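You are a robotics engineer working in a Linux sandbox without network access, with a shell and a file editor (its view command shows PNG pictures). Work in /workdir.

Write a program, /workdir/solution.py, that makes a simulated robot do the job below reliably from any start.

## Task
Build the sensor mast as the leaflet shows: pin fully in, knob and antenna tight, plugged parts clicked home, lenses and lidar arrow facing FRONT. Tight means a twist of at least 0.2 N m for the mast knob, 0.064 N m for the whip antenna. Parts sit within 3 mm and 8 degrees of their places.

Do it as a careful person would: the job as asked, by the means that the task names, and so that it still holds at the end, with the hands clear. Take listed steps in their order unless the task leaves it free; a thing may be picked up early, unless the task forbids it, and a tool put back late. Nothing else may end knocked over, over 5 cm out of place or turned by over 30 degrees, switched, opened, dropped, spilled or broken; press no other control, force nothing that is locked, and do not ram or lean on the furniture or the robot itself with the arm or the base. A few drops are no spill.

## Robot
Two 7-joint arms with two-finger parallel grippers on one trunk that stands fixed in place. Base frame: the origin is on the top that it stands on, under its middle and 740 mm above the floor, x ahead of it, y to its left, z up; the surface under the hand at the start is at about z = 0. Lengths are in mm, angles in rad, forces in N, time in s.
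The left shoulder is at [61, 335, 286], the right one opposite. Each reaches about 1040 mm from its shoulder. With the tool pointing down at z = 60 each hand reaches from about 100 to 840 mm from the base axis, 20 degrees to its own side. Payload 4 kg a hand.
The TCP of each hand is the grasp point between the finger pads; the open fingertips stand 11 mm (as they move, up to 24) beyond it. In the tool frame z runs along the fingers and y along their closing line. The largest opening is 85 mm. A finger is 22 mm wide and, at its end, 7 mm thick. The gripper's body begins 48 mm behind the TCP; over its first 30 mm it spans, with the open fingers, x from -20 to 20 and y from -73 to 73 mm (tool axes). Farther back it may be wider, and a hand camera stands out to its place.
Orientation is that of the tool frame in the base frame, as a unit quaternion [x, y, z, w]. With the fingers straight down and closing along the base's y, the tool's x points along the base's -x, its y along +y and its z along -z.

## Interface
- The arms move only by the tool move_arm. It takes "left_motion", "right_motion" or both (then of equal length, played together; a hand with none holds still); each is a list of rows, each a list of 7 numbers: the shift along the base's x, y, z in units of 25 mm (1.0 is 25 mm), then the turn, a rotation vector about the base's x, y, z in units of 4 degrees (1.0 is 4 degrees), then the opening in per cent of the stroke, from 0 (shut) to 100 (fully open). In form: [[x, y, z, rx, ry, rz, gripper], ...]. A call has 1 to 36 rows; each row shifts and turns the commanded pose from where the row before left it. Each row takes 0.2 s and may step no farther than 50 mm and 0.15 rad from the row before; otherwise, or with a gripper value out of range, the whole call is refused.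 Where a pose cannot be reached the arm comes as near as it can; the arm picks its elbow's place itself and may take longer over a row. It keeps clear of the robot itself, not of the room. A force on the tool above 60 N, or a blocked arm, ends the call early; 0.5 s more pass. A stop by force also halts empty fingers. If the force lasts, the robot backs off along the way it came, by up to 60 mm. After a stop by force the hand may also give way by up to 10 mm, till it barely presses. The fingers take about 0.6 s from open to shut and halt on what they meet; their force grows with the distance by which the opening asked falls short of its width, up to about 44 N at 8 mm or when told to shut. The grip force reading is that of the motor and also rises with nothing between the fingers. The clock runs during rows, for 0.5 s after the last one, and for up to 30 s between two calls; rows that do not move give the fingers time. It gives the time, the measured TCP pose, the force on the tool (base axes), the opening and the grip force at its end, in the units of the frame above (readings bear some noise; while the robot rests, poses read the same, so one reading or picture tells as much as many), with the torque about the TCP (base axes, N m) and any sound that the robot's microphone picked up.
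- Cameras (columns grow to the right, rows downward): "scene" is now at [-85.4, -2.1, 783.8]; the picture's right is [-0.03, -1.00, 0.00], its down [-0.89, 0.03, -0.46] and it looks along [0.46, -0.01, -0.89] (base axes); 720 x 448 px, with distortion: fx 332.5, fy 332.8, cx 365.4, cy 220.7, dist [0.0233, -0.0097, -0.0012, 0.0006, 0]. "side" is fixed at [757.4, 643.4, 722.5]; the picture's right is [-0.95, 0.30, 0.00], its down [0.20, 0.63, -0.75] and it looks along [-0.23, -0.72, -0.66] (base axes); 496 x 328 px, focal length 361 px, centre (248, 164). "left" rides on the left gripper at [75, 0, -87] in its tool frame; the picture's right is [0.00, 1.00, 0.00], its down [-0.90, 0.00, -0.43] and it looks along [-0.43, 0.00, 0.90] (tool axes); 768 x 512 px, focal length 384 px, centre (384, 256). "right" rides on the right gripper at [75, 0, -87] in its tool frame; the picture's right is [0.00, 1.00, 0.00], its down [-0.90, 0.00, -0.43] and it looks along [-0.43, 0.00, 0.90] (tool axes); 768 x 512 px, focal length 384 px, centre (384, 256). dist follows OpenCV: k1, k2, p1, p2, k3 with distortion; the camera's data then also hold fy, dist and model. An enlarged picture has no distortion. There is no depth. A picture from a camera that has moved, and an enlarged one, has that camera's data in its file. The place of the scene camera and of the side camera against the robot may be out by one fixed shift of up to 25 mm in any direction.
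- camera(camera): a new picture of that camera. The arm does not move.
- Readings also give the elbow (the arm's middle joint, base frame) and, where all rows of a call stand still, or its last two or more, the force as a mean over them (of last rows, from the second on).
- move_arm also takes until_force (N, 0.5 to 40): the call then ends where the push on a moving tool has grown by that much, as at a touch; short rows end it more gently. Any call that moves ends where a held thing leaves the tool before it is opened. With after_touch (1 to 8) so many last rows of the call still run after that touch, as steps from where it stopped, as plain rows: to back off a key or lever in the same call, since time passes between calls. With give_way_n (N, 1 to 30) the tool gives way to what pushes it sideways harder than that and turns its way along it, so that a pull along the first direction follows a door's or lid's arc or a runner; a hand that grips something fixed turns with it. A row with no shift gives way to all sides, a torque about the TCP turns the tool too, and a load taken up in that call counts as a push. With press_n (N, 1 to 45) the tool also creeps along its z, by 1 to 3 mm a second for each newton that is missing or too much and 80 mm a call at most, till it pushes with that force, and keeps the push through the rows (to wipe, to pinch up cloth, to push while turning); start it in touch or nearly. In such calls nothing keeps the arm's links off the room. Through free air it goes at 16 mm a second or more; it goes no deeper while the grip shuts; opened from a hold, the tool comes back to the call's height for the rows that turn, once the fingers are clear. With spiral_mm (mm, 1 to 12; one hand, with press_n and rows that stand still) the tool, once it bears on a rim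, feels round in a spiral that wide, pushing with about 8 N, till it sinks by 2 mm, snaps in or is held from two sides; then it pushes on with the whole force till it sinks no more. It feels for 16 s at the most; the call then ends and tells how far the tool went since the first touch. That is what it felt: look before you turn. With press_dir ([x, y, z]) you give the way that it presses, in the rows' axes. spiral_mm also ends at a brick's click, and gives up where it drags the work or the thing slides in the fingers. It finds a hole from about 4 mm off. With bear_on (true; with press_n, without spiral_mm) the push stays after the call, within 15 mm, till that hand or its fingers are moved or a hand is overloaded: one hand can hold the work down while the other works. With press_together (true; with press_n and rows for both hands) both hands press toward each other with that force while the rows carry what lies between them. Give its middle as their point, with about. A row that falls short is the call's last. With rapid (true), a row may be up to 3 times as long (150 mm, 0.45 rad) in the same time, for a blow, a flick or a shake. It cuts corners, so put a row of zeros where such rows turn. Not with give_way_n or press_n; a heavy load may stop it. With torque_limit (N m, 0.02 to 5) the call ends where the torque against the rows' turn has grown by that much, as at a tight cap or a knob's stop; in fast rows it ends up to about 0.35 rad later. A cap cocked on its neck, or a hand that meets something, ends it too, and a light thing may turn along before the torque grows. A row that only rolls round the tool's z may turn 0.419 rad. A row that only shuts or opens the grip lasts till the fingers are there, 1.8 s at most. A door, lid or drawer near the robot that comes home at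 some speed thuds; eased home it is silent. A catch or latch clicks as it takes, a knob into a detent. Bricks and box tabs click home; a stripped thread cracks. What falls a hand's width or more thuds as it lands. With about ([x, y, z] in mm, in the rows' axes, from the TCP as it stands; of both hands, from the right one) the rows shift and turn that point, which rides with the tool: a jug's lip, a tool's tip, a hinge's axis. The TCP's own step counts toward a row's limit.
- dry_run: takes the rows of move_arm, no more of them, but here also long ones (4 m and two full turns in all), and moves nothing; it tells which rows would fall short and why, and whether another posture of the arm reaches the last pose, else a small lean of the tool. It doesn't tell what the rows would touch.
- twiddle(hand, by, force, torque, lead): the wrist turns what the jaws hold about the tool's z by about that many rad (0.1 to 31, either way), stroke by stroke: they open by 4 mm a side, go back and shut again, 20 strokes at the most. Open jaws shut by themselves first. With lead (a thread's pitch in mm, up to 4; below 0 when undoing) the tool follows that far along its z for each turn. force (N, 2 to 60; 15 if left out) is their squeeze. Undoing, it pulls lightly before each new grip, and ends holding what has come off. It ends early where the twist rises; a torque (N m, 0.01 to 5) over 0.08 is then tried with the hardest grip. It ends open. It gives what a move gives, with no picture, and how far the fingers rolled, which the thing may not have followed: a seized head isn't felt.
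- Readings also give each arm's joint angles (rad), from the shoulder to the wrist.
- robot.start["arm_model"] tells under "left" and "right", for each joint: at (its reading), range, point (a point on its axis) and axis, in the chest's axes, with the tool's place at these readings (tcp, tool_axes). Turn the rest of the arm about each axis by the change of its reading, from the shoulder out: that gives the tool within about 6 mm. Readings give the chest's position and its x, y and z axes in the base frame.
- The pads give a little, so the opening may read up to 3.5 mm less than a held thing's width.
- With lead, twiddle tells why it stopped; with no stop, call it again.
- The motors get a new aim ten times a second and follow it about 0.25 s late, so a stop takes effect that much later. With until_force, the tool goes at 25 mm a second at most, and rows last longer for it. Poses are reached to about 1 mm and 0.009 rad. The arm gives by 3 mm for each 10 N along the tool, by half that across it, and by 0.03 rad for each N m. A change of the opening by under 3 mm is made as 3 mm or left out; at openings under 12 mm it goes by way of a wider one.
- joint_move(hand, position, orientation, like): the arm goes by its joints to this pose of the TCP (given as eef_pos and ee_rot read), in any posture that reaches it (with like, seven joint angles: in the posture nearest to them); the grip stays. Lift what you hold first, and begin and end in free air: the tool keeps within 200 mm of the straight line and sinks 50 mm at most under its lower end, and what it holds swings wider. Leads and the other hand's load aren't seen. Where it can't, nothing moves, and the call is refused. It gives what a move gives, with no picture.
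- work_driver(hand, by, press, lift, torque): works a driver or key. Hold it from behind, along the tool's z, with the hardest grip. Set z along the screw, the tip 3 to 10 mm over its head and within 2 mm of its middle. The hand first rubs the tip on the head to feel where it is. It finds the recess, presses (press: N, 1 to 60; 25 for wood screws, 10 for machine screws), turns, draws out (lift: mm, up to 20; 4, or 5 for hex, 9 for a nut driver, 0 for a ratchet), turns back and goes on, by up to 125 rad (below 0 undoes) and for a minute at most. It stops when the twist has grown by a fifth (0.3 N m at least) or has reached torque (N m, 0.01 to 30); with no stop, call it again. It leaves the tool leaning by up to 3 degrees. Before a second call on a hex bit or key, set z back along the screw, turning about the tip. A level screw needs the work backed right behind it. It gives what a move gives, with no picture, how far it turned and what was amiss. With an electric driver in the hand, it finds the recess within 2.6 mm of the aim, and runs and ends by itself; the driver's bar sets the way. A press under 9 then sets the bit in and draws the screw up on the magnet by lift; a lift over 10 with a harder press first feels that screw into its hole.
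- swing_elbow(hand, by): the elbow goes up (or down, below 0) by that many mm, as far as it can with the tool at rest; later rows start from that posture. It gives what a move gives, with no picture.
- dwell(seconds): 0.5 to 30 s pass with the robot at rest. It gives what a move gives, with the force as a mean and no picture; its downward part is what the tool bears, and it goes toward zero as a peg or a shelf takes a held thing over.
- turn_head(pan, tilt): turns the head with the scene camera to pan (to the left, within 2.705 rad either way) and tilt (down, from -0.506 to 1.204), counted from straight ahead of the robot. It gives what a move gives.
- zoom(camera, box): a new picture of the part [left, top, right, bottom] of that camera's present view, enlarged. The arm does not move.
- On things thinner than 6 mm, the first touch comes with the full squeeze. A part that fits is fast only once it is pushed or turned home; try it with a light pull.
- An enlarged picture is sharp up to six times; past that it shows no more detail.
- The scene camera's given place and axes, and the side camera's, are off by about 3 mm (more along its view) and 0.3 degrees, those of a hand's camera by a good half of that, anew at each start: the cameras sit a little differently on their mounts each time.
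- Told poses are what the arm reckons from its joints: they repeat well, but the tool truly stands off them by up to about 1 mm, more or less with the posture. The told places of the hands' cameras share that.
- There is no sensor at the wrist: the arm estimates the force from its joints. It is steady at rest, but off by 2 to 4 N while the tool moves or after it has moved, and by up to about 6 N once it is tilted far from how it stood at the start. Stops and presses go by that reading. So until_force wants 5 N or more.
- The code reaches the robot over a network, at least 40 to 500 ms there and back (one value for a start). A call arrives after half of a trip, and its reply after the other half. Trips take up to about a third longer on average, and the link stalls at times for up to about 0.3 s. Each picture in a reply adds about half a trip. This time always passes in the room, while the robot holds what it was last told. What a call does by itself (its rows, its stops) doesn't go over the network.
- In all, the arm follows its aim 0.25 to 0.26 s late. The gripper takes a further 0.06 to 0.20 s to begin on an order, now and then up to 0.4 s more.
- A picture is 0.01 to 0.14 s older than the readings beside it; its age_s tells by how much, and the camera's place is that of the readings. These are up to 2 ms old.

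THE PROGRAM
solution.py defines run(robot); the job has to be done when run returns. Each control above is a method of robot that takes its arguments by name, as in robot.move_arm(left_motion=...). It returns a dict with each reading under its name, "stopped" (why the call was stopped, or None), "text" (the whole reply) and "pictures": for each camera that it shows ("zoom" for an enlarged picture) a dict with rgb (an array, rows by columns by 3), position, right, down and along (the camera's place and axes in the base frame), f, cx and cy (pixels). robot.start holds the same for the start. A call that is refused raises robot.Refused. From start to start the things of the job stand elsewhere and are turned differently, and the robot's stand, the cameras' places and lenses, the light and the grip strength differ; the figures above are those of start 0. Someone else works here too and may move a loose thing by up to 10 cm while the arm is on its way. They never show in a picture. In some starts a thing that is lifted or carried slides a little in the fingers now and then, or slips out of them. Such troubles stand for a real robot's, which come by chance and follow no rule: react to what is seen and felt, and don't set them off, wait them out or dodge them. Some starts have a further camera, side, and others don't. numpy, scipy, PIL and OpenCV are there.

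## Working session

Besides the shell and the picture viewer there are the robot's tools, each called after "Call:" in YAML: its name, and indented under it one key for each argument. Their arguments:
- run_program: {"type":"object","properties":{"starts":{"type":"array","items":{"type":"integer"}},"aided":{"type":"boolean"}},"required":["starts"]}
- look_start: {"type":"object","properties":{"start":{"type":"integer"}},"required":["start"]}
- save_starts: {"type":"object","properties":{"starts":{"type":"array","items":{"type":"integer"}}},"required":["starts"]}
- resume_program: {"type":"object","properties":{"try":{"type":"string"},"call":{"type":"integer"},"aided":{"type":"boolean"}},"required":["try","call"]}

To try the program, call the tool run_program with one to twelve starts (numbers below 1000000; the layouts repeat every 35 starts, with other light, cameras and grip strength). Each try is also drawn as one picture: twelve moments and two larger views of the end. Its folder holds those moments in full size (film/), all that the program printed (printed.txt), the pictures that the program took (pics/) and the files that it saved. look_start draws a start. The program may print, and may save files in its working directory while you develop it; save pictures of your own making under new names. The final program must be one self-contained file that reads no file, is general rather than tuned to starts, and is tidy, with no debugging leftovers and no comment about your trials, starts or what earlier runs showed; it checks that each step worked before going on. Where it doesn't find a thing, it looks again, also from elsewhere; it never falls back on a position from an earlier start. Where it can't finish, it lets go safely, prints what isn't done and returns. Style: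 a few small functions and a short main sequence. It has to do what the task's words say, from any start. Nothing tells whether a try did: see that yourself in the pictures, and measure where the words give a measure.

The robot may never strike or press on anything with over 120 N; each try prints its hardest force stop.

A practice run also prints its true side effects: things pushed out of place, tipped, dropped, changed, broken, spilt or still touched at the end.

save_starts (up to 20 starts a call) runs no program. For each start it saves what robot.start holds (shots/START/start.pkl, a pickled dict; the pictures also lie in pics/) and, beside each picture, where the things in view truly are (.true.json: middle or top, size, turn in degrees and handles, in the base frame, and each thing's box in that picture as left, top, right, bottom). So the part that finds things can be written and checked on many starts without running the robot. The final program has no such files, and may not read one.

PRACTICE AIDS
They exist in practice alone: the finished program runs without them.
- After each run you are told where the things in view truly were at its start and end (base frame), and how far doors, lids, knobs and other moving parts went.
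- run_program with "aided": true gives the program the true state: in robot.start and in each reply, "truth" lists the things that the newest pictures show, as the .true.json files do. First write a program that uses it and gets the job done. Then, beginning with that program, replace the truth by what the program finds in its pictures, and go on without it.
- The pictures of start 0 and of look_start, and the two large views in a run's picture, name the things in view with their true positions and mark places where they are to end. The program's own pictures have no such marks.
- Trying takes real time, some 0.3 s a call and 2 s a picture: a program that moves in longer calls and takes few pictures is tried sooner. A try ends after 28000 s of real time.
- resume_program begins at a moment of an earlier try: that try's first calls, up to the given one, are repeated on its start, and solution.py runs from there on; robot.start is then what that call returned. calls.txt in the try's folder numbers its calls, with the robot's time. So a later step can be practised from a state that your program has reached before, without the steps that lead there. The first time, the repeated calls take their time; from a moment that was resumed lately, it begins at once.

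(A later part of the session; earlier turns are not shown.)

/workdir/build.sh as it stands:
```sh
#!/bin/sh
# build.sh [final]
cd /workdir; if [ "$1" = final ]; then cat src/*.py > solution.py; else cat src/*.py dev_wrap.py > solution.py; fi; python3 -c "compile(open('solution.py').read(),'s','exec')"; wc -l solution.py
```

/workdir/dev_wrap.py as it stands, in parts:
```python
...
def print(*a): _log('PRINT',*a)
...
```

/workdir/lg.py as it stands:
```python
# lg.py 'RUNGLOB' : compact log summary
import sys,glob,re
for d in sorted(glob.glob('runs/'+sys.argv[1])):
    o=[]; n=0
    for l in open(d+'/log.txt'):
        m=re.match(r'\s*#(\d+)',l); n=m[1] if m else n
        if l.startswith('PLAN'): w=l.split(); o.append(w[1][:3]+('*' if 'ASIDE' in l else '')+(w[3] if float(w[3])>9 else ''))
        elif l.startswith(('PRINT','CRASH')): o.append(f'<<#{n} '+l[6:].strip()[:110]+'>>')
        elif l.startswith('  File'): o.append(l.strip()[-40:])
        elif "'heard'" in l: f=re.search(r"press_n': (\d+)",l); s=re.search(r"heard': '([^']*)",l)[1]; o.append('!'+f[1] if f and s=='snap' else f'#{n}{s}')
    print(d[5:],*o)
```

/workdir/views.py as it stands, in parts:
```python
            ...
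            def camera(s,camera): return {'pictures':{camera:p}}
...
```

```bash
cd /workdir; ls runs/029_start118 runs/029_start118/film; tail -45 runs/029_start118/calls.txt | cut -c1-260
```

```text
runs/029_start118:
calls.txt
film
film.png
pics
printed.txt
solution.py

runs/029_start118/film:
00_0s.png
01_30s.png
02_69s.png
03_109s.png
04_138s.png
05_175s.png
06_275s.png
07_444s.png
08_607s.png
09_836s.png
10_1037s.png
11_1253s.png
445 1161.4 s move_arm
446 1164.0 s move_arm
447 1166.6 s move_arm
448 1167.3 s move_arm
449 1168.5 s move_arm
450 1169.5 s move_arm
451 1172.4 s joint_move
452 1175.1 s joint_move
453 1178.1 s move_arm
454 1180.8 s move_arm
455 1183.0 s move_arm
456 1185.6 s joint_move
457 1185.7 s camera
458 1188.1 s joint_move
459 1188.2 s camera
460 1189.8 s joint_move
461 1189.9 s camera
462 1192.1 s joint_move
463 1194.3 s joint_move
464 1194.4 s camera
465 1199.0 s move_arm
466 1201.1 s joint_move
467 1203.2 s joint_move
468 1205.2 s joint_move
469 1208.3 s move_arm
470 1211.1 s move_arm
471 1213.2 s move_arm
472 1216.0 s joint_move
473 1216.0 s camera
474 1218.4 s joint_move
475 1218.5 s camera
476 1220.8 s joint_move
477 1220.9 s camera
478 1223.0 s joint_move
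479 1225.8 s joint_move
480 1225.9 s camera
481 1231.1 s move_arm
482 1233.9 s joint_move
483 1236.8 s joint_move
484 1239.0 s joint_move
485 1242.7 s move_arm
486 1245.6 s move_arm
487 1247.8 s move_arm
488 1250.6 s joint_move
489 1253.4 s joint_move
```

View /workdir/runs/029_start118/film.png

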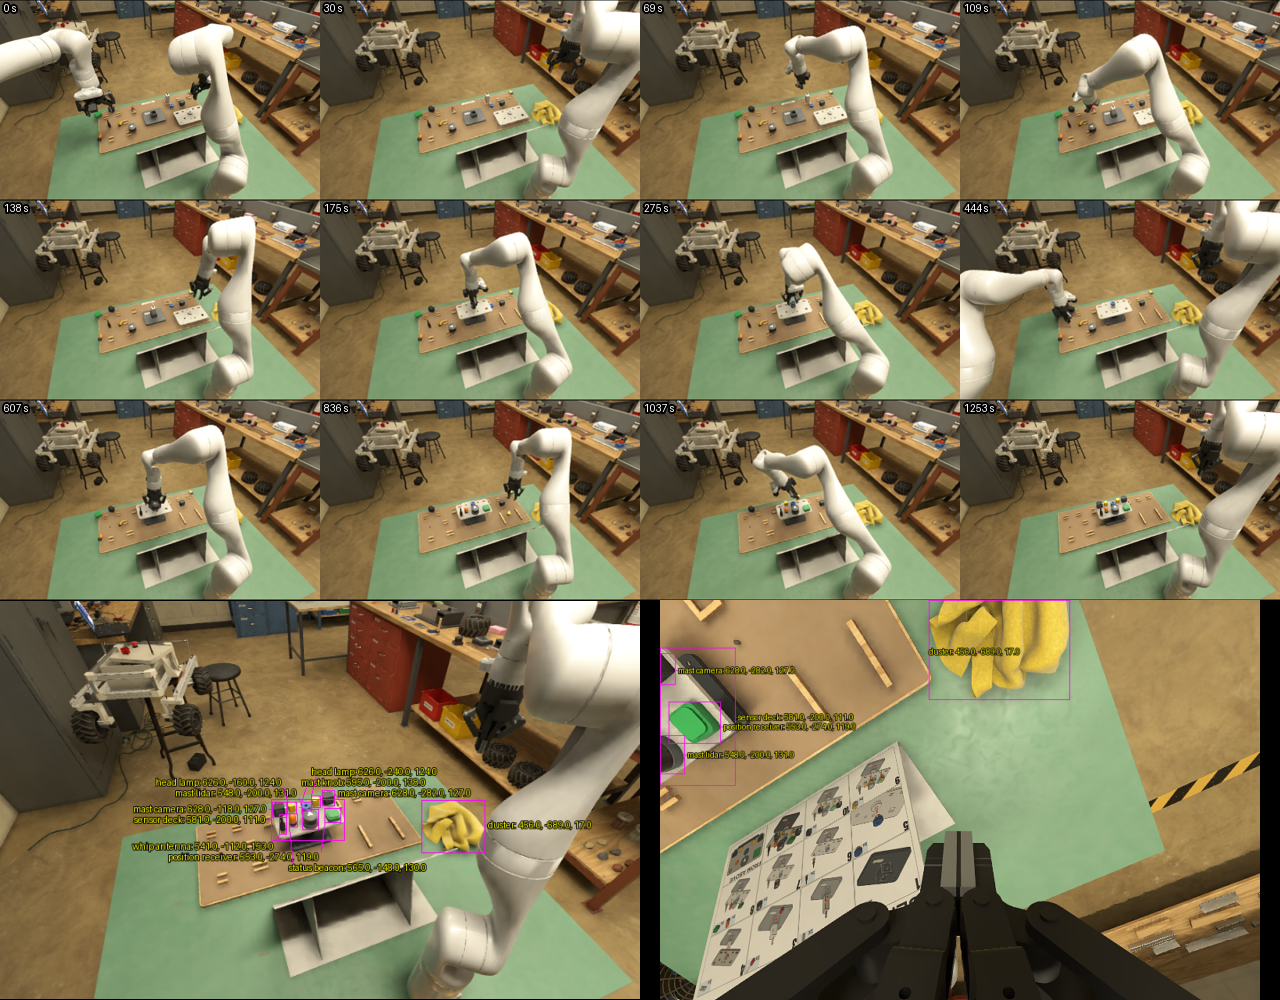

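```bash
cd /workdir && ./build.sh
```

```text
1887 solution.py
```

Call:
run_program:
  starts: [118,122,123,124,125,126,127,128,129,130,131,132]
  aided: true

```text
start 118: the program ran to its end; ended at 1133 s after 438 calls; force stops 0; side effects: none; picture: runs/030_start118/film.png
truly, at the start (base frame, mm): square mast middle [695.0, -335.0, 66.0], turned 90.0 degrees; lock pin middle [691.0, -80.0, 28.0], turned 90.0 degrees; sensor deck middle [517.0, -438.0, 30.0], turned 90.0 degrees; mast lidar middle [527.0, -44.0, 38.0], turned 175.0 degrees; mast knob middle [644.0, -350.0, 23.0], turned -139.0 degrees; whip antenna middle [605.0, 90.0, 47.0], turned 90.0 degrees; mast camera middle [642.0, -427.0, 32.0], turned 101.0 degrees; mast camera middle [745.0, 60.0, 32.0], turned 52.0 degrees; head lamp middle [732.0, -549.0, 22.0], turned 120.0 degrees; head lamp middle [602.0, 26.0, 22.0], turned 60.0 degrees; position receiver middle [728.0, 155.0, 24.0], turned -149.0 degrees; status beacon middle [538.0, 153.0, 22.0], turned -17.0 degrees; mast leaflet middle [288.0, -244.0, 133.0], turned 91.0 degrees; duster middle [456.0, -689.0, 17.0], its own corners [[428.0, -722.0, 1.0], [393.0, -599.0, 4.0], [422.0, -599.0, 1.0], [561.0, -733.0, 2.0]], 33% lying open; mast foot middle [595.0, -200.0, 36.0], turned 90.0 degrees; mast kit board middle [600.0, -200.0, 15.0], turned 90.0 degrees
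truly, at the end (base frame, mm): square mast middle [595.0, -200.0, 81.0], turned 90.0 degrees; lock pin middle [603.0, -200.0, 42.0], turned 91.0 degrees; sensor deck middle [581.0, -200.0, 111.0], turned 90.0 degrees; mast lidar middle [548.0, -200.0, 131.0], turned 90.0 degrees; mast knob middle [595.0, -200.0, 138.0], turned -128.0 degrees; whip antenna middle [541.0, -112.0, 153.0], turned 58.0 degrees; mast camera middle [629.0, -282.0, 127.0], turned 89.0 degrees; mast camera middle [628.0, -118.0, 127.0], turned 91.0 degrees; head lamp middle [627.0, -240.0, 124.0], turned 90.0 degrees; head lamp middle [627.0, -160.0, 124.0], turned 92.0 degrees; position receiver middle [553.0, -274.0, 119.0], turned 179.0 degrees; status beacon middle [565.0, -148.0, 130.0], turned 73.0 degrees; duster middle [456.0, -689.0, 17.0], its own corners [[428.0, -722.0, 1.0], [393.0, -599.0, 4.0], [422.0, -599.0, 1.0], [561.0, -733.0, 2.0]], 33% lying open

start 122: the program ran to its end; ended at 1416 s after 465 calls; force stops 0; side effects: none; picture: runs/030_start122/film.png
truly, at the start (base frame, mm): square mast middle [695.0, -335.0, 66.0], turned 90.0 degrees; lock pin middle [691.0, -80.0, 28.0], turned 90.0 degrees; sensor deck middle [517.0, -438.0, 30.0], turned 90.0 degrees; mast lidar middle [512.0, -69.0, 36.0], turned 56.0 degrees; mast knob middle [630.0, -335.0, 23.0], turned 90.0 degrees; whip antenna middle [605.0, 90.0, 47.0], turned 90.0 degrees; mast camera middle [659.0, -502.0, 32.0], turned 0.0 degrees; mast camera middle [734.0, 119.0, 32.0], turned -99.0 degrees; head lamp middle [759.0, -438.0, 22.0], turned -37.0 degrees; head lamp middle [560.0, 144.0, 22.0], turned -42.0 degrees; position receiver middle [659.0, 175.0,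 14.0], turned 27.0 degrees; status beacon middle [704.0, -42.0, 22.0], turned 90.0 degrees; duster middle [456.0, -689.0, 17.0], its own corners [[428.0, -722.0, 1.0], [393.0, -599.0, 4.0], [422.0, -599.0, 1.0], [561.0, -733.0, 2.0]], 33% lying open; mast leaflet middle [291.0, -260.0, 133.0], turned 84.0 degrees; mast foot middle [595.0, -200.0, 36.0], turned 90.0 degrees; mast kit board middle [600.0, -200.0, 15.0], turned 90.0 degrees
truly, at the end (base frame, mm): square mast middle [595.0, -200.0, 81.0], turned 90.0 degrees; lock pin middle [603.0, -200.0, 42.0], turned 89.0 degrees; sensor deck middle [581.0, -200.0, 111.0], turned 90.0 degrees; mast lidar middle [548.0, -200.0, 131.0], turned 90.0 degrees; mast knob middle [595.0, -200.0, 138.0], turned 97.0 degrees; whip antenna middle [541.0, -112.0, 153.0], turned 64.0 degrees; mast camera middle [629.0, -282.0, 127.0], turned 90.0 degrees; mast camera middle [629.0, -118.0, 127.0], turned 90.0 degrees; head lamp middle [627.0, -240.0, 124.0], turned 89.0 degrees; head lamp middle [627.0, -160.0, 124.0], turned 90.0 degrees; position receiver middle [553.0, -274.0, 119.0], turned 0.0 degrees; status beacon middle [565.0, -148.0, 130.0], turned 50.0 degrees; duster middle [456.0, -689.0, 17.0], its own corners [[428.0, -722.0, 1.0], [393.0, -599.0, 4.0], [422.0, -599.0, 1.0], [561.0, -733.0, 2.0]], 33% lying open

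start 123: the program ran to its end; ended at 1377 s after 461 calls; force stops 0; side effects: none; picture: runs/030_start123/film.png
truly, at the start (base frame, mm): square mast middle [635.0, 295.0, 66.0], turned 180.0 degrees; lock pin middle [380.0, 291.0, 28.0], turned 180.0 degrees; sensor deck middle [738.0, 117.0, 30.0], turned 180.0 degrees; mast lidar middle [325.0, 115.0, 38.0], turned 180.0 degrees; mast knob middle [631.0, 244.0, 23.0], turned -53.0 degrees; whip antenna middle [210.0, 205.0, 47.0], turned 180.0 degrees; mast camera middle [877.0, 282.0, 21.0], turned -78.0 degrees; mast camera middle [168.0, 212.0, 32.0], turned 6.0 degrees; head lamp middle [788.0, 323.0, 22.0], turned -23.0 degrees; head lamp middle [303.0, 385.0, 13.0], turned 107.0 degrees; position receiver middle [102.0, 170.0, 13.0], turned -19.0 degrees; status beacon middle [200.0, -43.0, 11.0], turned -68.0 degrees; mast leaflet middle [531.0, -102.0, 133.0], turned 173.0 degrees; mast foot middle [500.0, 195.0, 36.0], turned 180.0 degrees; mast kit board middle [500.0, 200.0, 15.0], turned 180.0 degrees
truly, at the end (base frame, mm): square mast middle [500.0, 194.0, 81.0], turned 180.0 degrees; lock pin middle [500.0, 202.0, 42.0], turned 180.0 degrees; sensor deck middle [500.0, 180.0, 111.0], turned 179.0 degrees; mast lidar middle [500.0, 147.0, 131.0], turned 179.0 degrees; mast knob middle [500.0, 194.0, 138.0], turned -88.0 degrees; whip antenna middle [412.0, 141.0, 153.0], turned -99.0 degrees; mast camera middle [582.0, 227.0, 127.0], turned 180.0 degrees; mast camera middle [419.0, 229.0, 127.0], turned 179.0 degrees; head lamp middle [460.0, 226.0, 124.0], turned -180.0 degrees; head lamp middle [540.0, 225.0, 124.0], turned 180.0 degrees; position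 receiver middle [574.0, 151.0, 119.0], turned -91.0 degrees; status beacon middle [448.0, 165.0, 130.0], turned -173.0 degrees

start 124: the program ran to its end; ended at 1236 s after 481 calls; force stops 0; side effects: none; picture: runs/030_start124/film.png
truly, at the start (base frame, mm): square mast middle [658.0, -28.0, 66.0], turned 135.0 degrees; lock pin middle [474.0, 149.0, 28.0], turned 135.0 degrees; sensor deck middle [605.0, -227.0, 30.0], turned 135.0 degrees; mast lidar middle [354.0, 51.0, 35.0], turned -88.0 degrees; mast knob middle [631.0, -67.0, 23.0], turned -81.0 degrees; whip antenna middle [293.0, 209.0, 47.0], turned 135.0 degrees; mast camera middle [805.0, -232.0, 21.0], turned 124.0 degrees; mast camera middle [359.0, 315.0, 32.0], turned -104.0 degrees; head lamp middle [711.0, -136.0, 22.0], turned 36.0 degrees; head lamp middle [473.0, 217.0, 22.0], turned 85.0 degrees; position receiver middle [128.0, 165.0, 14.0], turned -99.0 degrees; status beacon middle [418.0, 197.0, 22.0], turned 115.0 degrees; mast leaflet middle [315.0, -262.0, 133.0], turned 135.0 degrees; mast foot middle [491.0, -4.0, 36.0], turned 135.0 degrees; mast kit board middle [495.0, 0.0, 15.0], turned 135.0 degrees; duster middle [739.0, -448.0, 17.0], its own corners [[742.0, -491.0, 1.0], [631.0, -429.0, 4.0], [651.0, -409.0, 1.0], [844.0, -404.0, 2.0]], 33% lying open
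truly, at the end (base frame, mm): square mast middle [492.0, -4.0, 81.0], turned 135.0 degrees; lock pin middle [497.0, 2.0, 42.0], turned 135.0 degrees; sensor deck middle [482.0, -14.0, 111.0], turned 135.0 degrees; mast lidar middle [458.0, -37.0, 131.0], turned 135.0 degrees; mast knob middle [492.0, -4.0, 138.0], turned -61.0 degrees; whip antenna middle [391.0, 20.0, 153.0], turned 97.0 degrees; mast camera middle [573.0, -38.0, 127.0], turned 137.0 degrees; mast camera middle [457.0, 78.0, 127.0], turned 134.0 degrees; head lamp middle [486.0, 47.0, 124.0], turned 136.0 degrees; head lamp middle [542.0, -10.0, 124.0], turned 135.0 degrees; position receiver middle [514.0, -86.0, 119.0], turned -135.0 degrees; status beacon middle [434.0, 12.0, 130.0], turned 54.0 degrees

start 125: the program ran to its end; ended at 1371 s after 489 calls; force stops 0; side effects: none; picture: runs/030_start125/film.png
truly, at the start (base frame, mm): square mast middle [645.0, -285.0, 66.0], turned 90.0 degrees; lock pin middle [641.0, -30.0, 28.0], turned 90.0 degrees; sensor deck middle [467.0, -388.0, 30.0], turned 90.0 degrees; mast lidar middle [465.0, 25.0, 38.0], turned 90.0 degrees; mast knob middle [580.0, -285.0, 23.0], turned 90.0 degrees; whip antenna middle [555.0, 140.0, 47.0], turned 90.0 degrees; mast camera middle [585.0, -402.0, 32.0], turned 90.0 degrees; mast camera middle [448.0, 236.0, 21.0], turned -110.0 degrees; head lamp middle [641.0, -495.0, 22.0], turned 159.0 degrees; head lamp middle [683.0, 50.0, 22.0], turned -165.0 degrees; position receiver middle [583.0, 203.0, 24.0], turned 36.0 degrees; status beacon middle [603.0, 107.0, 22.0], turned -127.0 degrees; mast leaflet middle [260.0, -253.0, 133.0], turned 94.0 degrees; mast foot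 middle [545.0, -150.0, 36.0], turned 90.0 degrees; mast kit board middle [550.0, -150.0, 15.0], turned 90.0 degrees; duster middle [406.0, -639.0, 17.0], its own corners [[378.0, -672.0, 1.0], [343.0, -549.0, 4.0], [372.0, -549.0, 1.0], [511.0, -683.0, 2.0]], 33% lying open
truly, at the end (base frame, mm): square mast middle [545.0, -150.0, 81.0], turned 90.0 degrees; lock pin middle [553.0, -150.0, 42.0], turned 88.0 degrees; sensor deck middle [531.0, -150.0, 111.0], turned 90.0 degrees; mast lidar middle [498.0, -150.0, 131.0], turned 90.0 degrees; mast knob middle [545.0, -150.0, 138.0], turned 98.0 degrees; whip antenna middle [490.0, -62.0, 153.0], turned 86.0 degrees; mast camera middle [579.0, -232.0, 127.0], turned 90.0 degrees; mast camera middle [578.0, -68.0, 127.0], turned 90.0 degrees; head lamp middle [576.0, -110.0, 124.0], turned 90.0 degrees; head lamp middle [577.0, -190.0, 124.0], turned 91.0 degrees; position receiver middle [503.0, -224.0, 119.0], turned 0.0 degrees; status beacon middle [515.0, -98.0, 130.0], turned 73.0 degrees; duster middle [406.0, -639.0, 17.0], its own corners [[378.0, -672.0, 1.0], [343.0, -549.0, 4.0], [372.0, -549.0, 1.0], [511.0, -683.0, 2.0]], 33% lying open

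start 126: the program ran to its end; ended at 1273 s after 483 calls; force stops 0; side effects: none; picture: runs/030_start126/film.png
truly, at the start (base frame, mm): square mast middle [695.0, -335.0, 66.0], turned 90.0 degrees; lock pin middle [690.0, -80.0, 28.0], turned 90.0 degrees; sensor deck middle [517.0, -438.0, 30.0], turned 90.0 degrees; mast lidar middle [543.0, -30.0, 35.0], turned -98.0 degrees; mast knob middle [649.0, -337.0, 23.0], turned -13.0 degrees; whip antenna middle [605.0, 90.0, 47.0], turned 90.0 degrees; mast camera middle [704.0, -555.0, 32.0], turned 154.0 degrees; mast camera middle [593.0, 159.0, 32.0], turned 88.0 degrees; head lamp middle [608.0, -516.0, 22.0], turned 88.0 degrees; head lamp middle [490.0, 40.0, 22.0], turned 144.0 degrees; position receiver middle [699.0, 203.0, 13.0], turned 170.0 degrees; status beacon middle [560.0, 67.0, 22.0], turned -163.0 degrees; mast leaflet middle [291.0, -212.0, 133.0], turned 83.0 degrees; mast foot middle [595.0, -200.0, 36.0], turned 90.0 degrees; mast kit board middle [600.0, -200.0, 15.0], turned 90.0 degrees; duster middle [456.0, -689.0, 17.0], its own corners [[428.0, -722.0, 1.0], [393.0, -599.0, 4.0], [422.0, -599.0, 1.0], [561.0, -733.0, 2.0]], 33% lying open
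truly, at the end (base frame, mm): square mast middle [595.0, -200.0, 81.0], turned 90.0 degrees; lock pin middle [603.0, -200.0, 42.0], turned 88.0 degrees; sensor deck middle [581.0, -200.0, 111.0], turned 89.0 degrees; mast lidar middle [548.0, -199.0, 131.0], turned 89.0 degrees; mast knob middle [595.0, -200.0, 138.0], turned -13.0 degrees; whip antenna middle [542.0, -111.0, 153.0], turned 91.0 degrees; mast camera middle [627.0, -282.0, 127.0], turned 89.0 degrees; mast camera middle [630.0, -119.0, 127.0], turned 87.0 degrees; head lamp middle [626.0, -240.0, 124.0], turned 88.0 degrees; head lamp middle [627.0, -160.0, 124.0], turned 89.0 degrees; position receiver middle [552.0, -273.0, 119.0], turned 89.0 degrees; status beacon middle [566.0, -148.0, 130.0], turned 70.0 degrees; duster middle [456.0, -689.0, 17.0], its own corners [[428.0, -722.0, 1.0], [393.0, -599.0, 4.0], [422.0, -599.0, 1.0], [561.0, -733.0, 2.0]], 33% lying open

start 127: the program ran to its end; ended at 1272 s after 449 calls; force stops 0; side effects: none; picture: runs/030_start127/film.png
truly, at the start (base frame, mm): square mast middle [658.0, -28.0, 66.0], turned 135.0 degrees; lock pin middle [474.0, 149.0, 28.0], turned 135.0 degrees; sensor deck middle [605.0, -227.0, 30.0], turned 135.0 degrees; mast lidar middle [336.0, 38.0, 37.0], turned 119.0 degrees; mast knob middle [636.0, -78.0, 23.0], turned 13.0 degrees; whip antenna middle [294.0, 209.0, 47.0], turned 135.0 degrees; mast camera middle [808.0, -248.0, 21.0], turned 28.0 degrees; mast camera middle [191.0, 129.0, 33.0], turned -134.0 degrees; head lamp middle [702.0, -117.0, 22.0], turned -144.0 degrees; head lamp middle [251.0, 224.0, 22.0], turned 156.0 degrees; position receiver middle [296.0, 116.0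, 24.0], turned 160.0 degrees; status beacon middle [338.0, 227.0, 22.0], turned 91.0 degrees; mast leaflet middle [288.0, -222.0, 133.0], turned 142.0 degrees; mast foot middle [491.0, -4.0, 36.0], turned 135.0 degrees; mast kit board middle [495.0, 0.0, 15.0], turned 135.0 degrees; duster middle [739.0, -448.0, 17.0], its own corners [[742.0, -491.0, 1.0], [631.0, -429.0, 4.0], [651.0, -409.0, 1.0], [844.0, -404.0, 2.0]], 33% lying open
truly, at the end (base frame, mm): square mast middle [491.0, -3.0, 81.0], turned 134.0 degrees; lock pin middle [497.0, 2.0, 42.0], turned 135.0 degrees; sensor deck middle [481.0, -13.0, 111.0], turned 134.0 degrees; mast lidar middle [457.0, -36.0, 131.0], turned 134.0 degrees; mast knob middle [491.0, -3.0, 138.0], turned 5.0 degrees; whip antenna middle [392.0, 23.0, 153.0], turned 130.0 degrees; mast camera middle [572.0, -40.0, 127.0], turned 134.0 degrees; mast camera middle [459.0, 79.0, 127.0], turned 135.0 degrees; head lamp middle [542.0, -11.0, 124.0], turned 133.0 degrees; head lamp middle [487.0, 47.0, 124.0], turned 135.0 degrees; position receiver middle [512.0, -86.0, 119.0], turned -136.0 degrees; status beacon middle [434.0, 14.0, 130.0], turned 73.0 degrees

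start 128: the program ran to its end; ended at 1191 s after 461 calls; force stops 0; side effects: none; picture: runs/030_start128/film.png
truly, at the start (base frame, mm): square mast middle [658.0, 42.0, 66.0], turned 135.0 degrees; lock pin middle [474.0, 219.0, 28.0], turned 135.0 degrees; sensor deck middle [605.0, -156.0, 30.0], turned 135.0 degrees; mast lidar middle [311.0, 134.0, 38.0], turned 135.0 degrees; mast knob middle [638.0, -6.0, 23.0], turned -127.0 degrees; whip antenna middle [294.0, 279.0, 47.0], turned 135.0 degrees; mast camera middle [806.0, -169.0, 21.0], turned 48.0 degrees; mast camera middle [195.0, 154.0, 32.0], turned -108.0 degrees; head lamp middle [686.0, -69.0, 22.0], turned 20.0 degrees; head lamp middle [479.0, 309.0, 22.0], turned 51.0 degrees; position receiver middle [254.0, 365.0, 14.0], turned -164.0 degrees; status beacon middle [301.0, 410.0, 16.0], turned 169.0 degrees; mast leaflet middle [281.0, -150.0, 133.0], turned 133.0 degrees; mast foot middle [491.0, 67.0, 36.0], turned 135.0 degrees; mast kit board middle [495.0, 71.0, 15.0], turned 135.0 degrees
truly, at the end (base frame, mm): square mast middle [491.0, 67.0, 81.0], turned 135.0 degrees; lock pin middle [497.0, 73.0, 42.0], turned 134.0 degrees; sensor deck middle [481.0, 57.0, 111.0], turned 135.0 degrees; mast lidar middle [458.0, 34.0, 131.0], turned 135.0 degrees; mast knob middle [491.0, 67.0, 138.0], turned -146.0 degrees; whip antenna middle [391.0, 91.0, 153.0], turned 144.0 degrees; mast camera middle [457.0, 149.0, 127.0], turned 135.0 degrees; mast camera middle [573.0, 33.0, 127.0], turned 134.0 degrees; head lamp middle [542.0, 61.0, 124.0], turned 135.0 degrees; head lamp middle [485.0, 118.0, 124.0], turned 135.0 degrees; position receiver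 middle [514.0, -15.0, 119.0], turned 135.0 degrees; status beacon middle [433.0, 83.0, 130.0], turned 91.0 degrees

start 129: the program ran to its end; ended at 1297 s after 454 calls; force stops 0; side effects: none; picture: runs/030_start129/film.png
truly, at the start (base frame, mm): square mast middle [595.0, -135.0, 66.0], turned 90.0 degrees; lock pin middle [591.0, 120.0, 28.0], turned 90.0 degrees; sensor deck middle [417.0, -238.0, 30.0], turned 90.0 degrees; mast lidar middle [391.0, 198.0, 36.0], turned -116.0 degrees; mast knob middle [530.0, -135.0, 23.0], turned 90.0 degrees; whip antenna middle [505.0, 290.0, 47.0], turned 90.0 degrees; mast camera middle [524.0, -382.0, 21.0], turned 155.0 degrees; mast camera middle [634.0, 253.0, 26.0], turned 144.0 degrees; head lamp middle [547.0, -275.0, 22.0], turned -138.0 degrees; head lamp middle [315.0, 294.0, 18.0], turned -176.0 degrees; position receiver middle [437.0, 383.0, 14.0], turned -54.0 degrees; status beacon middle [550.0, 253.0, 22.0], turned 176.0 degrees; mast foot middle [495.0, 0.0, 36.0], turned 90.0 degrees; mast kit board middle [500.0, 0.0, 15.0], turned 90.0 degrees; mast leaflet middle [183.0, 25.0, 133.0], turned 97.0 degrees; duster middle [356.0, -489.0, 17.0], its own corners [[328.0, -522.0, 1.0], [293.0, -399.0, 4.0], [322.0, -399.0, 1.0], [461.0, -533.0, 2.0]], 33% lying open
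truly, at the end (base frame, mm): square mast middle [495.0, 0.0, 81.0], turned 90.0 degrees; lock pin middle [503.0, 0.0, 42.0], turned 89.0 degrees; sensor deck middle [481.0, 1.0, 111.0], turned 89.0 degrees; mast lidar middle [448.0, 1.0, 131.0], turned 89.0 degrees; mast knob middle [495.0, 0.0, 138.0], turned 93.0 degrees; whip antenna middle [442.0, 89.0, 153.0], turned 79.0 degrees; mast camera middle [527.0, -82.0, 127.0], turned 89.0 degrees; mast camera middle [530.0, 82.0, 127.0], turned 90.0 degrees; head lamp middle [527.0, 40.0, 124.0], turned 89.0 degrees; head lamp middle [526.0, -40.0, 124.0], turned 89.0 degrees; position receiver middle [452.0, -73.0, 119.0], turned -91.0 degrees; status beacon middle [466.0, 53.0, 130.0], turned 27.0 degrees; duster middle [356.0, -489.0, 17.0], its own corners [[328.0, -522.0, 1.0], [293.0, -399.0, 4.0], [322.0, -399.0, 1.0], [461.0, -533.0, 2.0]], 33% lying open

start 130: the program ran to its end; ended at 1387 s after 490 calls; force stops 0; side effects: none; picture: runs/030_start130/film.png
truly, at the start (base frame, mm): square mast middle [695.0, -335.0, 66.0], turned 90.0 degrees; lock pin middle [691.0, -80.0, 28.0], turned 90.0 degrees; sensor deck middle [517.0, -438.0, 30.0], turned 90.0 degrees; mast lidar middle [515.0, -25.0, 38.0], turned 90.0 degrees; mast knob middle [613.0, -351.0, 23.0], turned -31.0 degrees; whip antenna middle [605.0, 90.0, 47.0], turned 90.0 degrees; mast camera middle [635.0, -441.0, 32.0], turned -62.0 degrees; mast camera middle [658.0, -1.0, 34.0], turned -73.0 degrees; head lamp middle [619.0, -522.0, 22.0], turned -97.0 degrees; head lamp middle [568.0, 200.0, 11.0], turned -153.0 degrees; position receiver middle [758.0, 12.0, 24.0], turned -156.0 degrees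; status beacon middle [511.0, 189.0, 11.0], turned 108.0 degrees; mast leaflet middle [293.0, -246.0, 133.0], turned 100.0 degrees; mast foot middle [595.0, -200.0, 36.0], turned 90.0 degrees; mast kit board middle [600.0, -200.0, 15.0], turned 90.0 degrees; duster middle [456.0, -689.0, 17.0], its own corners [[428.0, -722.0, 1.0], [393.0, -599.0, 4.0], [422.0, -599.0, 1.0], [561.0, -733.0, 2.0]], 33% lying open
truly, at the end (base frame, mm): square mast middle [595.0, -200.0, 81.0], turned 90.0 degrees; lock pin middle [603.0, -200.0, 42.0], turned 90.0 degrees; sensor deck middle [581.0, -200.0, 111.0], turned 90.0 degrees; mast lidar middle [548.0, -200.0, 131.0], turned 90.0 degrees; mast knob middle [595.0, -200.0, 138.0], turned -26.0 degrees; whip antenna middle [541.0, -112.0, 153.0], turned 102.0 degrees; mast camera middle [629.0, -282.0, 127.0], turned 91.0 degrees; mast camera middle [628.0, -118.0, 127.0], turned 91.0 degrees; head lamp middle [626.0, -160.0, 124.0], turned 90.0 degrees; head lamp middle [627.0, -240.0, 124.0], turned 91.0 degrees; position receiver middle [553.0, -274.0, 119.0], turned -180.0 degrees; status beacon middle [565.0, -148.0, 130.0], turned -163.0 degrees; duster middle [456.0, -689.0, 17.0], its own corners [[428.0, -722.0, 1.0], [393.0, -599.0, 4.0], [422.0, -599.0, 1.0], [561.0, -733.0, 2.0]], 33% lying open

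start 131: the program ran to its end; ended at 1395 s after 539 calls; force stops 0; side effects: none; picture: runs/030_start131/film.png
truly, at the start (base frame, mm): square mast middle [658.0, -28.0, 66.0], turned 135.0 degrees; lock pin middle [474.0, 149.0, 28.0], turned 135.0 degrees; sensor deck middle [605.0, -227.0, 30.0], turned 135.0 degrees; mast lidar middle [316.0, 85.0, 38.0], turned 47.0 degrees; mast knob middle [627.0, -70.0, 23.0], turned -60.0 degrees; whip antenna middle [293.0, 209.0, 47.0], turned 135.0 degrees; mast camera middle [753.0, -196.0, 32.0], turned -8.0 degrees; mast camera middle [324.0, 333.0, 32.0], turned -99.0 degrees; head lamp middle [798.0, -231.0, 11.0], turned 2.0 degrees; head lamp middle [377.0, 200.0, 22.0], turned -40.0 degrees; position receiver middle [196.0, 74.0, 24.0], turned 153.0 degrees; status beacon middle [190.0, 186.0, 22.0], turned -44.0 degrees; mast leaflet middle [269.0, -224.0, 133.0], turned 137.0 degrees; mast foot middle [491.0, -4.0, 36.0], turned 135.0 degrees; mast kit board middle [495.0, 0.0, 15.0], turned 135.0 degrees
truly, at the end (base frame, mm): square mast middle [491.0, -4.0, 81.0], turned 134.0 degrees; lock pin middle [497.0, 2.0, 42.0], turned 135.0 degrees; sensor deck middle [481.0, -13.0, 111.0], turned 134.0 degrees; mast lidar middle [457.0, -36.0, 131.0], turned 134.0 degrees; mast knob middle [491.0, -4.0, 138.0], turned -60.0 degrees; whip antenna middle [391.0, 23.0, 153.0], turned 108.0 degrees; mast camera middle [572.0, -39.0, 127.0], turned 134.0 degrees; mast camera middle [459.0, 79.0, 127.0], turned 134.0 degrees; head lamp middle [542.0, -10.0, 124.0], turned 134.0 degrees; head lamp middle [486.0, 47.0, 124.0], turned 134.0 degrees; position receiver middle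 [512.0, -86.0, 119.0], turned 133.0 degrees; status beacon middle [434.0, 13.0, 130.0], turned 92.0 degrees

start 132: the program ran to its end; ended at 1400 s after 501 calls; force stops 0; side effects: none; picture: runs/030_start132/film.png
truly, at the start (base frame, mm): square mast middle [635.0, 295.0, 66.0], turned -180.0 degrees; lock pin middle [380.0, 291.0, 28.0], turned 180.0 degrees; sensor deck middle [738.0, 117.0, 30.0], turned 180.0 degrees; mast lidar middle [325.0, 115.0, 38.0], turned 180.0 degrees; mast knob middle [635.0, 230.0, 23.0], turned 180.0 degrees; whip antenna middle [210.0, 205.0, 47.0], turned 180.0 degrees; mast camera middle [800.0, 255.0, 32.0], turned 110.0 degrees; mast camera middle [103.0, 82.0, 20.0], turned 121.0 degrees; head lamp middle [792.0, 367.0, 20.0], turned 110.0 degrees; head lamp middle [255.0, 332.0, 22.0], turned -22.0 degrees; position receiver middle [114.0, 201.0, 13.0], turned 92.0 degrees; status beacon middle [335.0, 358.0, 22.0], turned -149.0 degrees; mast leaflet middle [448.0, -114.0, 133.0], turned -169.0 degrees; mast foot middle [500.0, 195.0, 36.0], turned 180.0 degrees; mast kit board middle [500.0, 200.0, 15.0], turned 180.0 degrees
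truly, at the end (base frame, mm): square mast middle [500.0, 195.0, 81.0], turned -180.0 degrees; lock pin middle [500.0, 203.0, 42.0], turned 178.0 degrees; sensor deck middle [500.0, 181.0, 111.0], turned 180.0 degrees; mast lidar middle [500.0, 147.0, 131.0], turned 180.0 degrees; mast knob middle [500.0, 195.0, 138.0], turned 169.0 degrees; whip antenna middle [412.0, 141.0, 153.0], turned 137.0 degrees; mast camera middle [583.0, 227.0, 127.0], turned 180.0 degrees; mast camera middle [419.0, 229.0, 127.0], turned 179.0 degrees; head lamp middle [461.0, 226.0, 124.0], turned -179.0 degrees; head lamp middle [541.0, 226.0, 124.0], turned -180.0 degrees; position receiver middle [574.0, 152.0, 119.0], turned -1.0 degrees; status beacon middle [448.0, 165.0, 130.0], turned 117.0 degrees
```

```bash
cd /workdir; python lg.py '030_*' | cut -c1-220 | head -70; cat dev_wrap.py; tail -25 runs/030_start118/log.txt | cut -c1-220
```

```text
030_start118 mas pin dec kno ant lid bea !20 rec !27 lam*9.4 lam !12 lam*12.0 lam !20 cam !27 cam !27 <<#435 The sensor mast is built.>>
030_start122 mas pin dec kno ant lid bea*12.9 bea !20 rec !20 lam !20 lam*14.2 lam !20 cam <<#374 camera: it no longer lies where it was>> cam !27 cam !27 <<#462 The sensor mast is built.>>
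030_start123 mas pin dec kno ant lid bea !20 rec !33 lam* lam !20 lam* lam !20 cam !33 cam* cam #448snap <<#458 The sensor mast is built.>>
030_start124 mas pin dec kno ant lid bea !20 rec !33 lam* lam <<#305 lamp: it no longer lies where it was>> lam* lam !12 lam* lam !12 cam !27 cam !27 <<#478 The sensor mast is built.>>
030_start125 mas pin dec kno ant lid bea !20 rec !20 lam !20 lam*12.2 lam !27 cam !20 cam <<#390 camera: it slipped out of the fingers>> cam !33 <<#487 The sensor mast is built.>>
030_start126 mas pin dec kno ant lid #178thud <<#178 lidar: it slipped out of the fingers>> lid* lid bea !20 rec !20 lam !20 lam* lam !27 cam !33 cam !33 <<#480 The sensor mast is built.>>
030_start127 mas pin dec kno ant lid bea !27 rec !27 lam <<#280 lamp: it no longer lies where it was>> lam !20 lam*9.7 lam !20 cam !20 cam !27 <<#446 The sensor mast is built.>>
030_start128 mas pin dec kno <<#110 knob: the fingers did not close on it as planned>> kno* kno ant lid bea !27 rec !20 lam !12 lam* lam !12 cam !33 cam !20 <<#459 The sensor mast is built.>>
030_start129 mas pin dec kno ant lid bea !12 rec !20 lam !20 lam* lam !27 cam*14.1 #367thud <<#367 camera: it slipped out of the fingers>> cam !33 cam !20 <<#451 The sensor mast is built.>>
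030_start130 mas pin dec kno ant lid bea !20 rec !33 lam* lam !20 lam !27 cam !33 cam* cam* <<#417 camera: it slid in the fingers>> cam* cam !33 <<#487 The sensor mast is built.>>
030_start131 mas pin dec kno ant lid bea !27 rec !33 lam !27 lam*21.3 lam*10.7 lam !12 cam <<#428 camera: it slipped out of the fingers>> cam* cam !27 cam !27 <<#536 The sensor mast is built.>>
030_start132 mas pin <<#57 pin: it slipped out of the fingers>> pin dec kno ant lid bea !12 rec !27 lam* lam !20 lam*10.3 lam !12 cam !33 cam*9.9 cam !20 <<#498 The sensor mast is built.>>


# ---- DEV WRAPPER (not in final)
import pickle as _pk, time as _tm, traceback as _tb, builtins as _bi, zlib as _zl, os as _os
_run=run; _LOG=[]; _IMS=[]; _B=[None]; _ST=[]
_NAMES={'square mast':'mast','lock pin':'pin','sensor deck':'deck','mast knob':'knob','whip antenna':'antenna','mast lidar':'lidar','status beacon':'beacon','position receiver':'receiver','head lamp':'lamp','mast camera':'camera'}
def _f(a,n=1): return '['+' '.join(f'{x:.{n}f}' for x in np.ravel(a))+']'
def _log(*a): _LOG.append(' '.join(map(str,a)))
def print(*a): _log('PRINT',*a)
class _Rec:
    def __init__(s,r): s.r=r; s.start=r.start; s.Refused=r.Refused; s.calls=[]; s.n=0; s.seen={}
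    def __getattr__(s,name):
        def call(**k):
            s.n+=1
            try: rep=getattr(s.r,name)(**k)
            except s.r.Refused as e: s.calls.append((name,k,str(e))); _log(f'#{s.n} {name} REFUSED',e); raise
            s.calls.append((name,k,{**rep,'pictures':{c:{**p,'rgb':None} for c,p in (rep.get('pictures') or {}).items()}}))
            h=k.get('hand') or ('left' if 'left_motion' in k else 'right' if 'right_motion' in k else None)
            if h:
                rows=np.array(k.get(h+'_motion',[[0]*7])); o={a:(b if not isinstance(b,list) else _f(b)) for a,b in k.items() if a not in('hand','position','orientation','like',h+'_motion')}
                ex={a.replace(h+'_mean force','M'):b for a,b in rep.items() if a not in s.start and a!='truth' and 'allow' not in a and not a.startswith('stopped') and ('mean force' not in a or h in a)}
                _log(f"  #{s.n} t{rep['time']:.0f} {h[0]} {name[:5]}",_f(rows[:,:3].sum(0)*25) if name=='move_arm' else '',o or '','p',_f(rep[h+'_eef_pos']),'F',_f(rep[h+'_ft_force'],0),'w',rep[h+'_grip_width'],(rep['stopped'] or '').split('; the comm')[0].replace('the force on the tool changed by as much as was asked','touch')[:150],ex or '')
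            for t in rep.get('truth') or []:
                c=np.array(t['centre']); old=s.seen.setdefault(t['name'],[])
                if not old or length(np.array(old)-c).min()>6:
                    if len(old)>=1+('lamp' in t['name'] or 'camera' in t['name']) and h and min(length(c-rep[x+'_eef_pos']) for x in('left','right'))>70: _log('    TRUTH',t['name'],_f(c,0),t.get('yaw'),t.get('tilt'))
                    if h: old.append(c)
            return rep
        return call
def _draw(shape,at,v,t,size=220):
    im=(255*(v.rgb[:,:,::-1]/255)**.7).astype('u1').copy()
    p,_=shape.edges_seen(place(inverse(at)@v.camera)); p=carry(at,p); px=v.project(p[v.sees(p)]) if len(p) else []
    if len(px)<3: px=np.array([[0,0],[768,512.]])
    c=(px.min(0)+px.max(0))/2; r=(px.max(0)-px.min(0)).max()*.62; k=size/2/r
    im=cv2.warpAffine(cv2.GaussianBlur(im,(0,0),max(.1,.4/k)),np.array([[k,0,size/2-k*c[0]],[0,k,size/2-k*c[1]]]),(size,size))
    for x,y in (px-c)*k+size/2: cv2.circle(im,(int(round(x)),int(round(y))),0,(255,0,255),-1)
    cv2.putText(im,t,(3,12),0,.4,(0,0,0),3); cv2.putText(im,t,(3,12),0,.4,(0,255,255),1); _IMS.append(cv2.imencode('.jpg',im,[1,92])[1])
import sys as _sys
def _name(shape): return next((k for k,v in globals().items() if v is shape),'?').lower()
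def _wrapfit(f):
    def g(shape,at,views,*a,**k):
        out=f(shape,at,views,*a,**k); who=_sys._getframe(1).f_code.co_name
        if who not in('best_fit','<listcomp>','<genexpr>','recognise','calibrate','locate'):
            sh=getattr(shape,'shape',shape); a0=np.array(at).reshape(-1,4,4)[0]; m=np.mean(out[1]); d=gap(a0,out[0]); R=k.get('axes',np.eye(3))
            _log(f'   fit{len(_IMS)} {who} {_name(sh)} m{m:.2f} n{np.size(out[1])} d',_f(d[:3]@R),_f(d[3:]@R/DEG),'mid',_f(place(out[0]@shift(sh.middle))),'tilt',_f(np.arccos(np.clip(out[0][2,2],-1,1))/DEG,0))
            for v in views[:2]: _draw(sh,out[0],v,f'{len(_IMS)} {who[:7]} {_name(sh)} {m:.2f}')
        return out
    return g
fit,best_fit,recognise=map(_wrapfit,(fit,best_fit,recognise))
_plan=plan
def plan(bench,part,*a,**k):
    _ST.append((bench.kit,bench.leaflet,[(p.kind.name,p.at,p.host and p.host.kind.name) for p in (bench.foot,*bench.parts)],bench.parts.index(part),a,{x:y for x,y in bench.hands[0].readings.items() if x not in('pictures','text','truth')}))
    t=_tm.process_time(); m=_plan(bench,part,*a,**k); _B[0]=bench
    tl=lambda T:round(np.arccos(np.clip(-T[2,2],-1,1))/DEG)
    _log(f'PLAN {part.kind.name} cost {m.cost:.1f}',*((m.hand.name,'ASIDE'*m.aside,'w',m.width,'tilts',tl(part.at@m.twin@m.grip),tl(m.target@m.grip),'tip',_f(place(m.grip@shift(tip(m.width)*Z)),0)) if m.hand else ()),f'cpu {_tm.process_time()-t:.1f}'); return m
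_stock=take_stock
def take_stock(bench,views,*a):
    _stock(bench,views,*a); _log('STOCK',len(views),*[p.kind.name+(_f(p.middle,0) if p.at is not None else ' NONE') for p in bench.loose()])
def run(robot):
    r=_Rec(robot)
    try: _run(r)
    except Exception as e: _log('CRASH',repr(e),'\n'+''.join(_tb.format_tb(e.__traceback__)[-4:]))
    open('log.txt','w').write('\n'.join(_LOG)+'\n'); _pk.dump(_IMS,open('ims.pkl','wb')); _pk.dump(_ST,open('plans.pkl','wb'))
    if type(robot).__name__!='Replay': _pk.dump((robot.start,r.calls),open('rec.pkl','wb'))
  #415 t1091 r move_ [0.0 0.0 0.0]  p [628.0 -122.1 144.1] F [1 1 -1] w 46.8  {'M': [0.95, 1.42, -0.44]}
  #416 t1092 r move_ [0.1 0.7 15.7]  p [625.8 -123.3 144.8] F [2 1 -2] w 46.8  
  #417 t1093 r move_ [-0.9 -19.1 51.6]  p [625.2 -142.7 195.9] F [1 -0 -2] w 46.8  
   fit143 sight_host deck m0.74 n144 d [0.7 -0.2 0.4] [0.2 0.2 -0.1] mid [580.6 -200.4 110.7] tilt [1]
   fit144 check_seated camera m0.80 n1 d [-0.3 -0.1 -0.5] [1.1 -0.3 0.3] mid [628.0 -118.7 127.5] tilt [0]
  #420 t1097 r move_ [0.0 0.0 0.0]  p [625.2 -142.4 195.7] F [1 -0 -2] w 0.0  {'M': [1.15, -0.3, -1.83]}
  #421 t1099 r joint   p [620.2 -119.2 195.6] F [1 0 -2] w 0.0  
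   fit145 sight_host deck m0.63 n133 d [0.8 0.5 0.3] [-0.1 0.1 0.3] mid [581.3 -199.9 111.0] tilt [1]
  #423 t1100 r move_ [0.8 0.7 -13.9] {'until_force': 9} p [620.1 -118.0 182.5] F [1 1 1] w 0.0  
  #424 t1104 r move_ [0.3 0.0 -13.0] {'until_force': 8} p [620.5 -117.0 171.3] F [2 0 2] w 0.0  
  #425 t1106 r move_ [0.0 0.0 0.0] {'press_n': 20, 'press_dir': '[-0.0 -0.1 -1.0]', 'give_way_n': 2} p [622.1 -115.6 168.9] F [-0 -0 20] w 0.0  {'M': [0.38, 0.34, 16.78]}
  #426 t1109 r move_ [0.0 0.0 0.0] {'press_n': 27, 'press_dir': '[-0.0 -0.1 -1.0]', 'give_way_n': 2} p [623.4 -113.7 167.9] F [2 2 27] w 0.0  {'M': [1.2, 1.02, 25.63], 'heard': 'snap'}
  #427 t1110 r move_ [0.5 1.5 18.8]  p [620.7 -115.1 169.8] F [0 2 4] w 0.0  
  #428 t1111 r move_ [-0.5 -0.0 22.9]  p [618.8 -118.0 187.9] F [2 -1 -1] w 0.0  
  #429 t1112 r move_ [0.0 0.0 0.0]  p [618.9 -117.8 188.2] F [2 -1 -0] w 0.0  {'M': [1.57, -0.99, -0.39]}
  #430 t1115 r joint   p [667.5 -158.7 228.5] F [-2 -1 0] w 0.0  
  #431 t1117 r joint   p [715.7 -200.1 56.2] F [-1 -1 -0] w 0.0  
  #432 t1120 r move_ [-56.0 0.1 -0.0] {'until_force': 9} p [659.2 -200.3 56.2] F [3 -0 -3] w 0.0  
  #433 t1124 r move_ [-13.0 0.0 -0.0] {'until_force': 8} p [651.2 -200.2 57.4] F [9 -1 -0] w 0.0  
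  #434 t1124 r move_ [4.7 -0.7 1.1]  p [651.8 -200.6 57.4] F [2 1 0] w 0.0  
  #435 t1127 r move_ [62.0 -0.1 0.0]  p [712.7 -200.5 57.0] F [-1 -1 -1] w 0.0  
PRINT The sensor mast is built.
  #436 t1130 r joint   p [618.5 -456.4 282.7] F [-0 -1 -2] w 0.0  
  #437 t1132 r joint   p [380.0 -569.4 430.3] F [1 0 -1] w 0.0  
  #438 t1132 l joint   p [379.9 570.2 429.8] F [-1 -1 0] w 33.6  
```

```bash
cd /workdir && cat > solution.py <<'EOF'
def show(r):
    print({k: r[k] for k in r if k.startswith('right_') and 'joint' not in k or k=='stopped'}, r['right_joint angles'], r['left_eef_pos'])
def run(robot):
    show(robot.start)
    for i in range(3):
        show(robot.move_arm(right_motion=[[-0.04,0,0,0,0,0,0]]*2+[[0]*7]*2))
    robot.camera(camera='right')
    try: robot.camera(camera='side')
    except Exception as e: print(e)
EOF
```

```text
(no output)
```

Call:
resume_program:
  try: "029_start118"
  call: 454
  aided: true

```text
start 118: the program ran to its end; ended at 1185 s after 5 calls; force stops 0; side effects: mast pin is still touched; picture: runs/031_start118/film.png
truly, at the start (base frame, mm): square mast middle [695.0, -335.0, 66.0], turned 90.0 degrees; lock pin middle [691.0, -80.0, 28.0], turned 90.0 degrees; sensor deck middle [517.0, -438.0, 30.0], turned 90.0 degrees; mast lidar middle [527.0, -44.0, 38.0], turned 175.0 degrees; mast knob middle [644.0, -350.0, 23.0], turned -139.0 degrees; whip antenna middle [605.0, 90.0, 47.0], turned 90.0 degrees; mast camera middle [642.0, -427.0, 32.0], turned 101.0 degrees; mast camera middle [745.0, 60.0, 32.0], turned 52.0 degrees; head lamp middle [732.0, -549.0, 22.0], turned 120.0 degrees; head lamp middle [602.0, 26.0, 22.0], turned 60.0 degrees; position receiver middle [728.0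, 155.0, 24.0], turned -149.0 degrees; status beacon middle [538.0, 153.0, 22.0], turned -17.0 degrees; mast leaflet middle [288.0, -244.0, 133.0], turned 91.0 degrees; duster middle [456.0, -689.0, 17.0], its own corners [[428.0, -722.0, 1.0], [393.0, -599.0, 4.0], [422.0, -599.0, 1.0], [561.0, -733.0, 2.0]], 33% lying open; mast foot middle [595.0, -200.0, 36.0], turned 90.0 degrees; mast kit board middle [600.0, -200.0, 15.0], turned 90.0 degrees
truly, at the end (base frame, mm): square mast middle [595.0, -200.0, 81.0], turned 90.0 degrees; lock pin middle [602.0, -200.0, 42.0], turned 90.0 degrees; sensor deck middle [581.0, -200.0, 111.0], turned 90.0 degrees; mast lidar middle [548.0, -200.0, 131.0], turned 90.0 degrees; mast knob middle [595.0, -200.0, 138.0], turned -130.0 degrees; whip antenna middle [541.0, -112.0, 153.0], turned 105.0 degrees; mast camera middle [628.0, -282.0, 127.0], turned 90.0 degrees; mast camera middle [628.0, -118.0, 127.0], turned 90.0 degrees; head lamp middle [626.0, -240.0, 124.0], turned 90.0 degrees; head lamp middle [626.0, -160.0, 124.0], turned 90.0 degrees; position receiver middle [553.0, -274.0, 119.0], turned 179.0 degrees; status beacon middle [565.0, -148.0, 130.0], turned 75.0 degrees; mast foot middle [595.0, -200.0, 36.0], turned 90.0 degrees; mast kit board middle [600.0, -200.0, 15.0], turned 90.0 degrees; mast leaflet middle [288.0, -244.0, 133.0], turned 91.0 degrees
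{'stopped': "stopped in row 11 (right hand): the force on the tool changed by as much as was asked; the commanded pose now lies on the row's line, as far along as the tool got", 'right_eef_pos': [651.6, -199.5, 57.4], 'right_ee_rot': [0.985, 0.0, -0.171, -0.003], 'right_ft_force': [2.8, -0.2, -0.4], 'right_ft_torque': [0.07, 0.09, -0.22], 'right_grip_width': 0.0, 'right_finger_force': 32.7, 'right_elbow': [455.0, -262.9, 415.0]} [0.182, 1.258, 0.002, 0.525, -0.068, 1.695, -0.178] [380.9, 569.7, 430.4]
{'stopped': None, 'right_eef_pos': [651.6, -199.3, 58.0], 'right_ee_rot': [0.985, 0.0, -0.173, -0.001], 'right_ft_force': [6.5, 0.0, -1.2], 'right_mean force': [6.53, 0.08, -1.12], 'right_ft_torque': [0.0, 0.15, -0.23], 'right_grip_width': 0.0, 'right_finger_force': 32.6, 'right_elbow': [455.1, -261.9, 413.0]} [0.183, 1.265, 0.003, 0.51, -0.066, 1.709, -0.182] [381.0, 569.7, 430.4]
{'stopped': None, 'right_eef_pos': [651.4, -199.3, 58.1], 'right_ee_rot': [0.985, -0.001, -0.17, -0.001], 'right_ft_force': [9.4, -0.4, -0.9], 'right_mean force': [9.47, -0.26, -0.94], 'right_ft_torque': [0.0, -0.05, -0.29], 'right_grip_width': 0.0, 'right_finger_force': 32.6, 'right_elbow': [453.9, -261.9, 416.9]} [0.183, 1.255, 0.003, 0.531, -0.066, 1.693, -0.182] [380.9, 569.7, 430.4]
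{'stopped': None, 'right_eef_pos': [651.2, -199.3, 58.2], 'right_ee_rot': [0.986, -0.001, -0.168, -0.001], 'right_ft_force': [12.3, 0.9, -1.5], 'right_mean force': [12.4, 0.85, -1.58], 'right_ft_torque': [-0.02, -0.05, -0.25], 'right_grip_width': 0.0, 'right_finger_force': 33.4, 'right_elbow': [452.9, -261.9, 420.0]} [0.183, 1.248, 0.003, 0.546, -0.066, 1.681, -0.18] [380.9, 569.7, 430.4]
```

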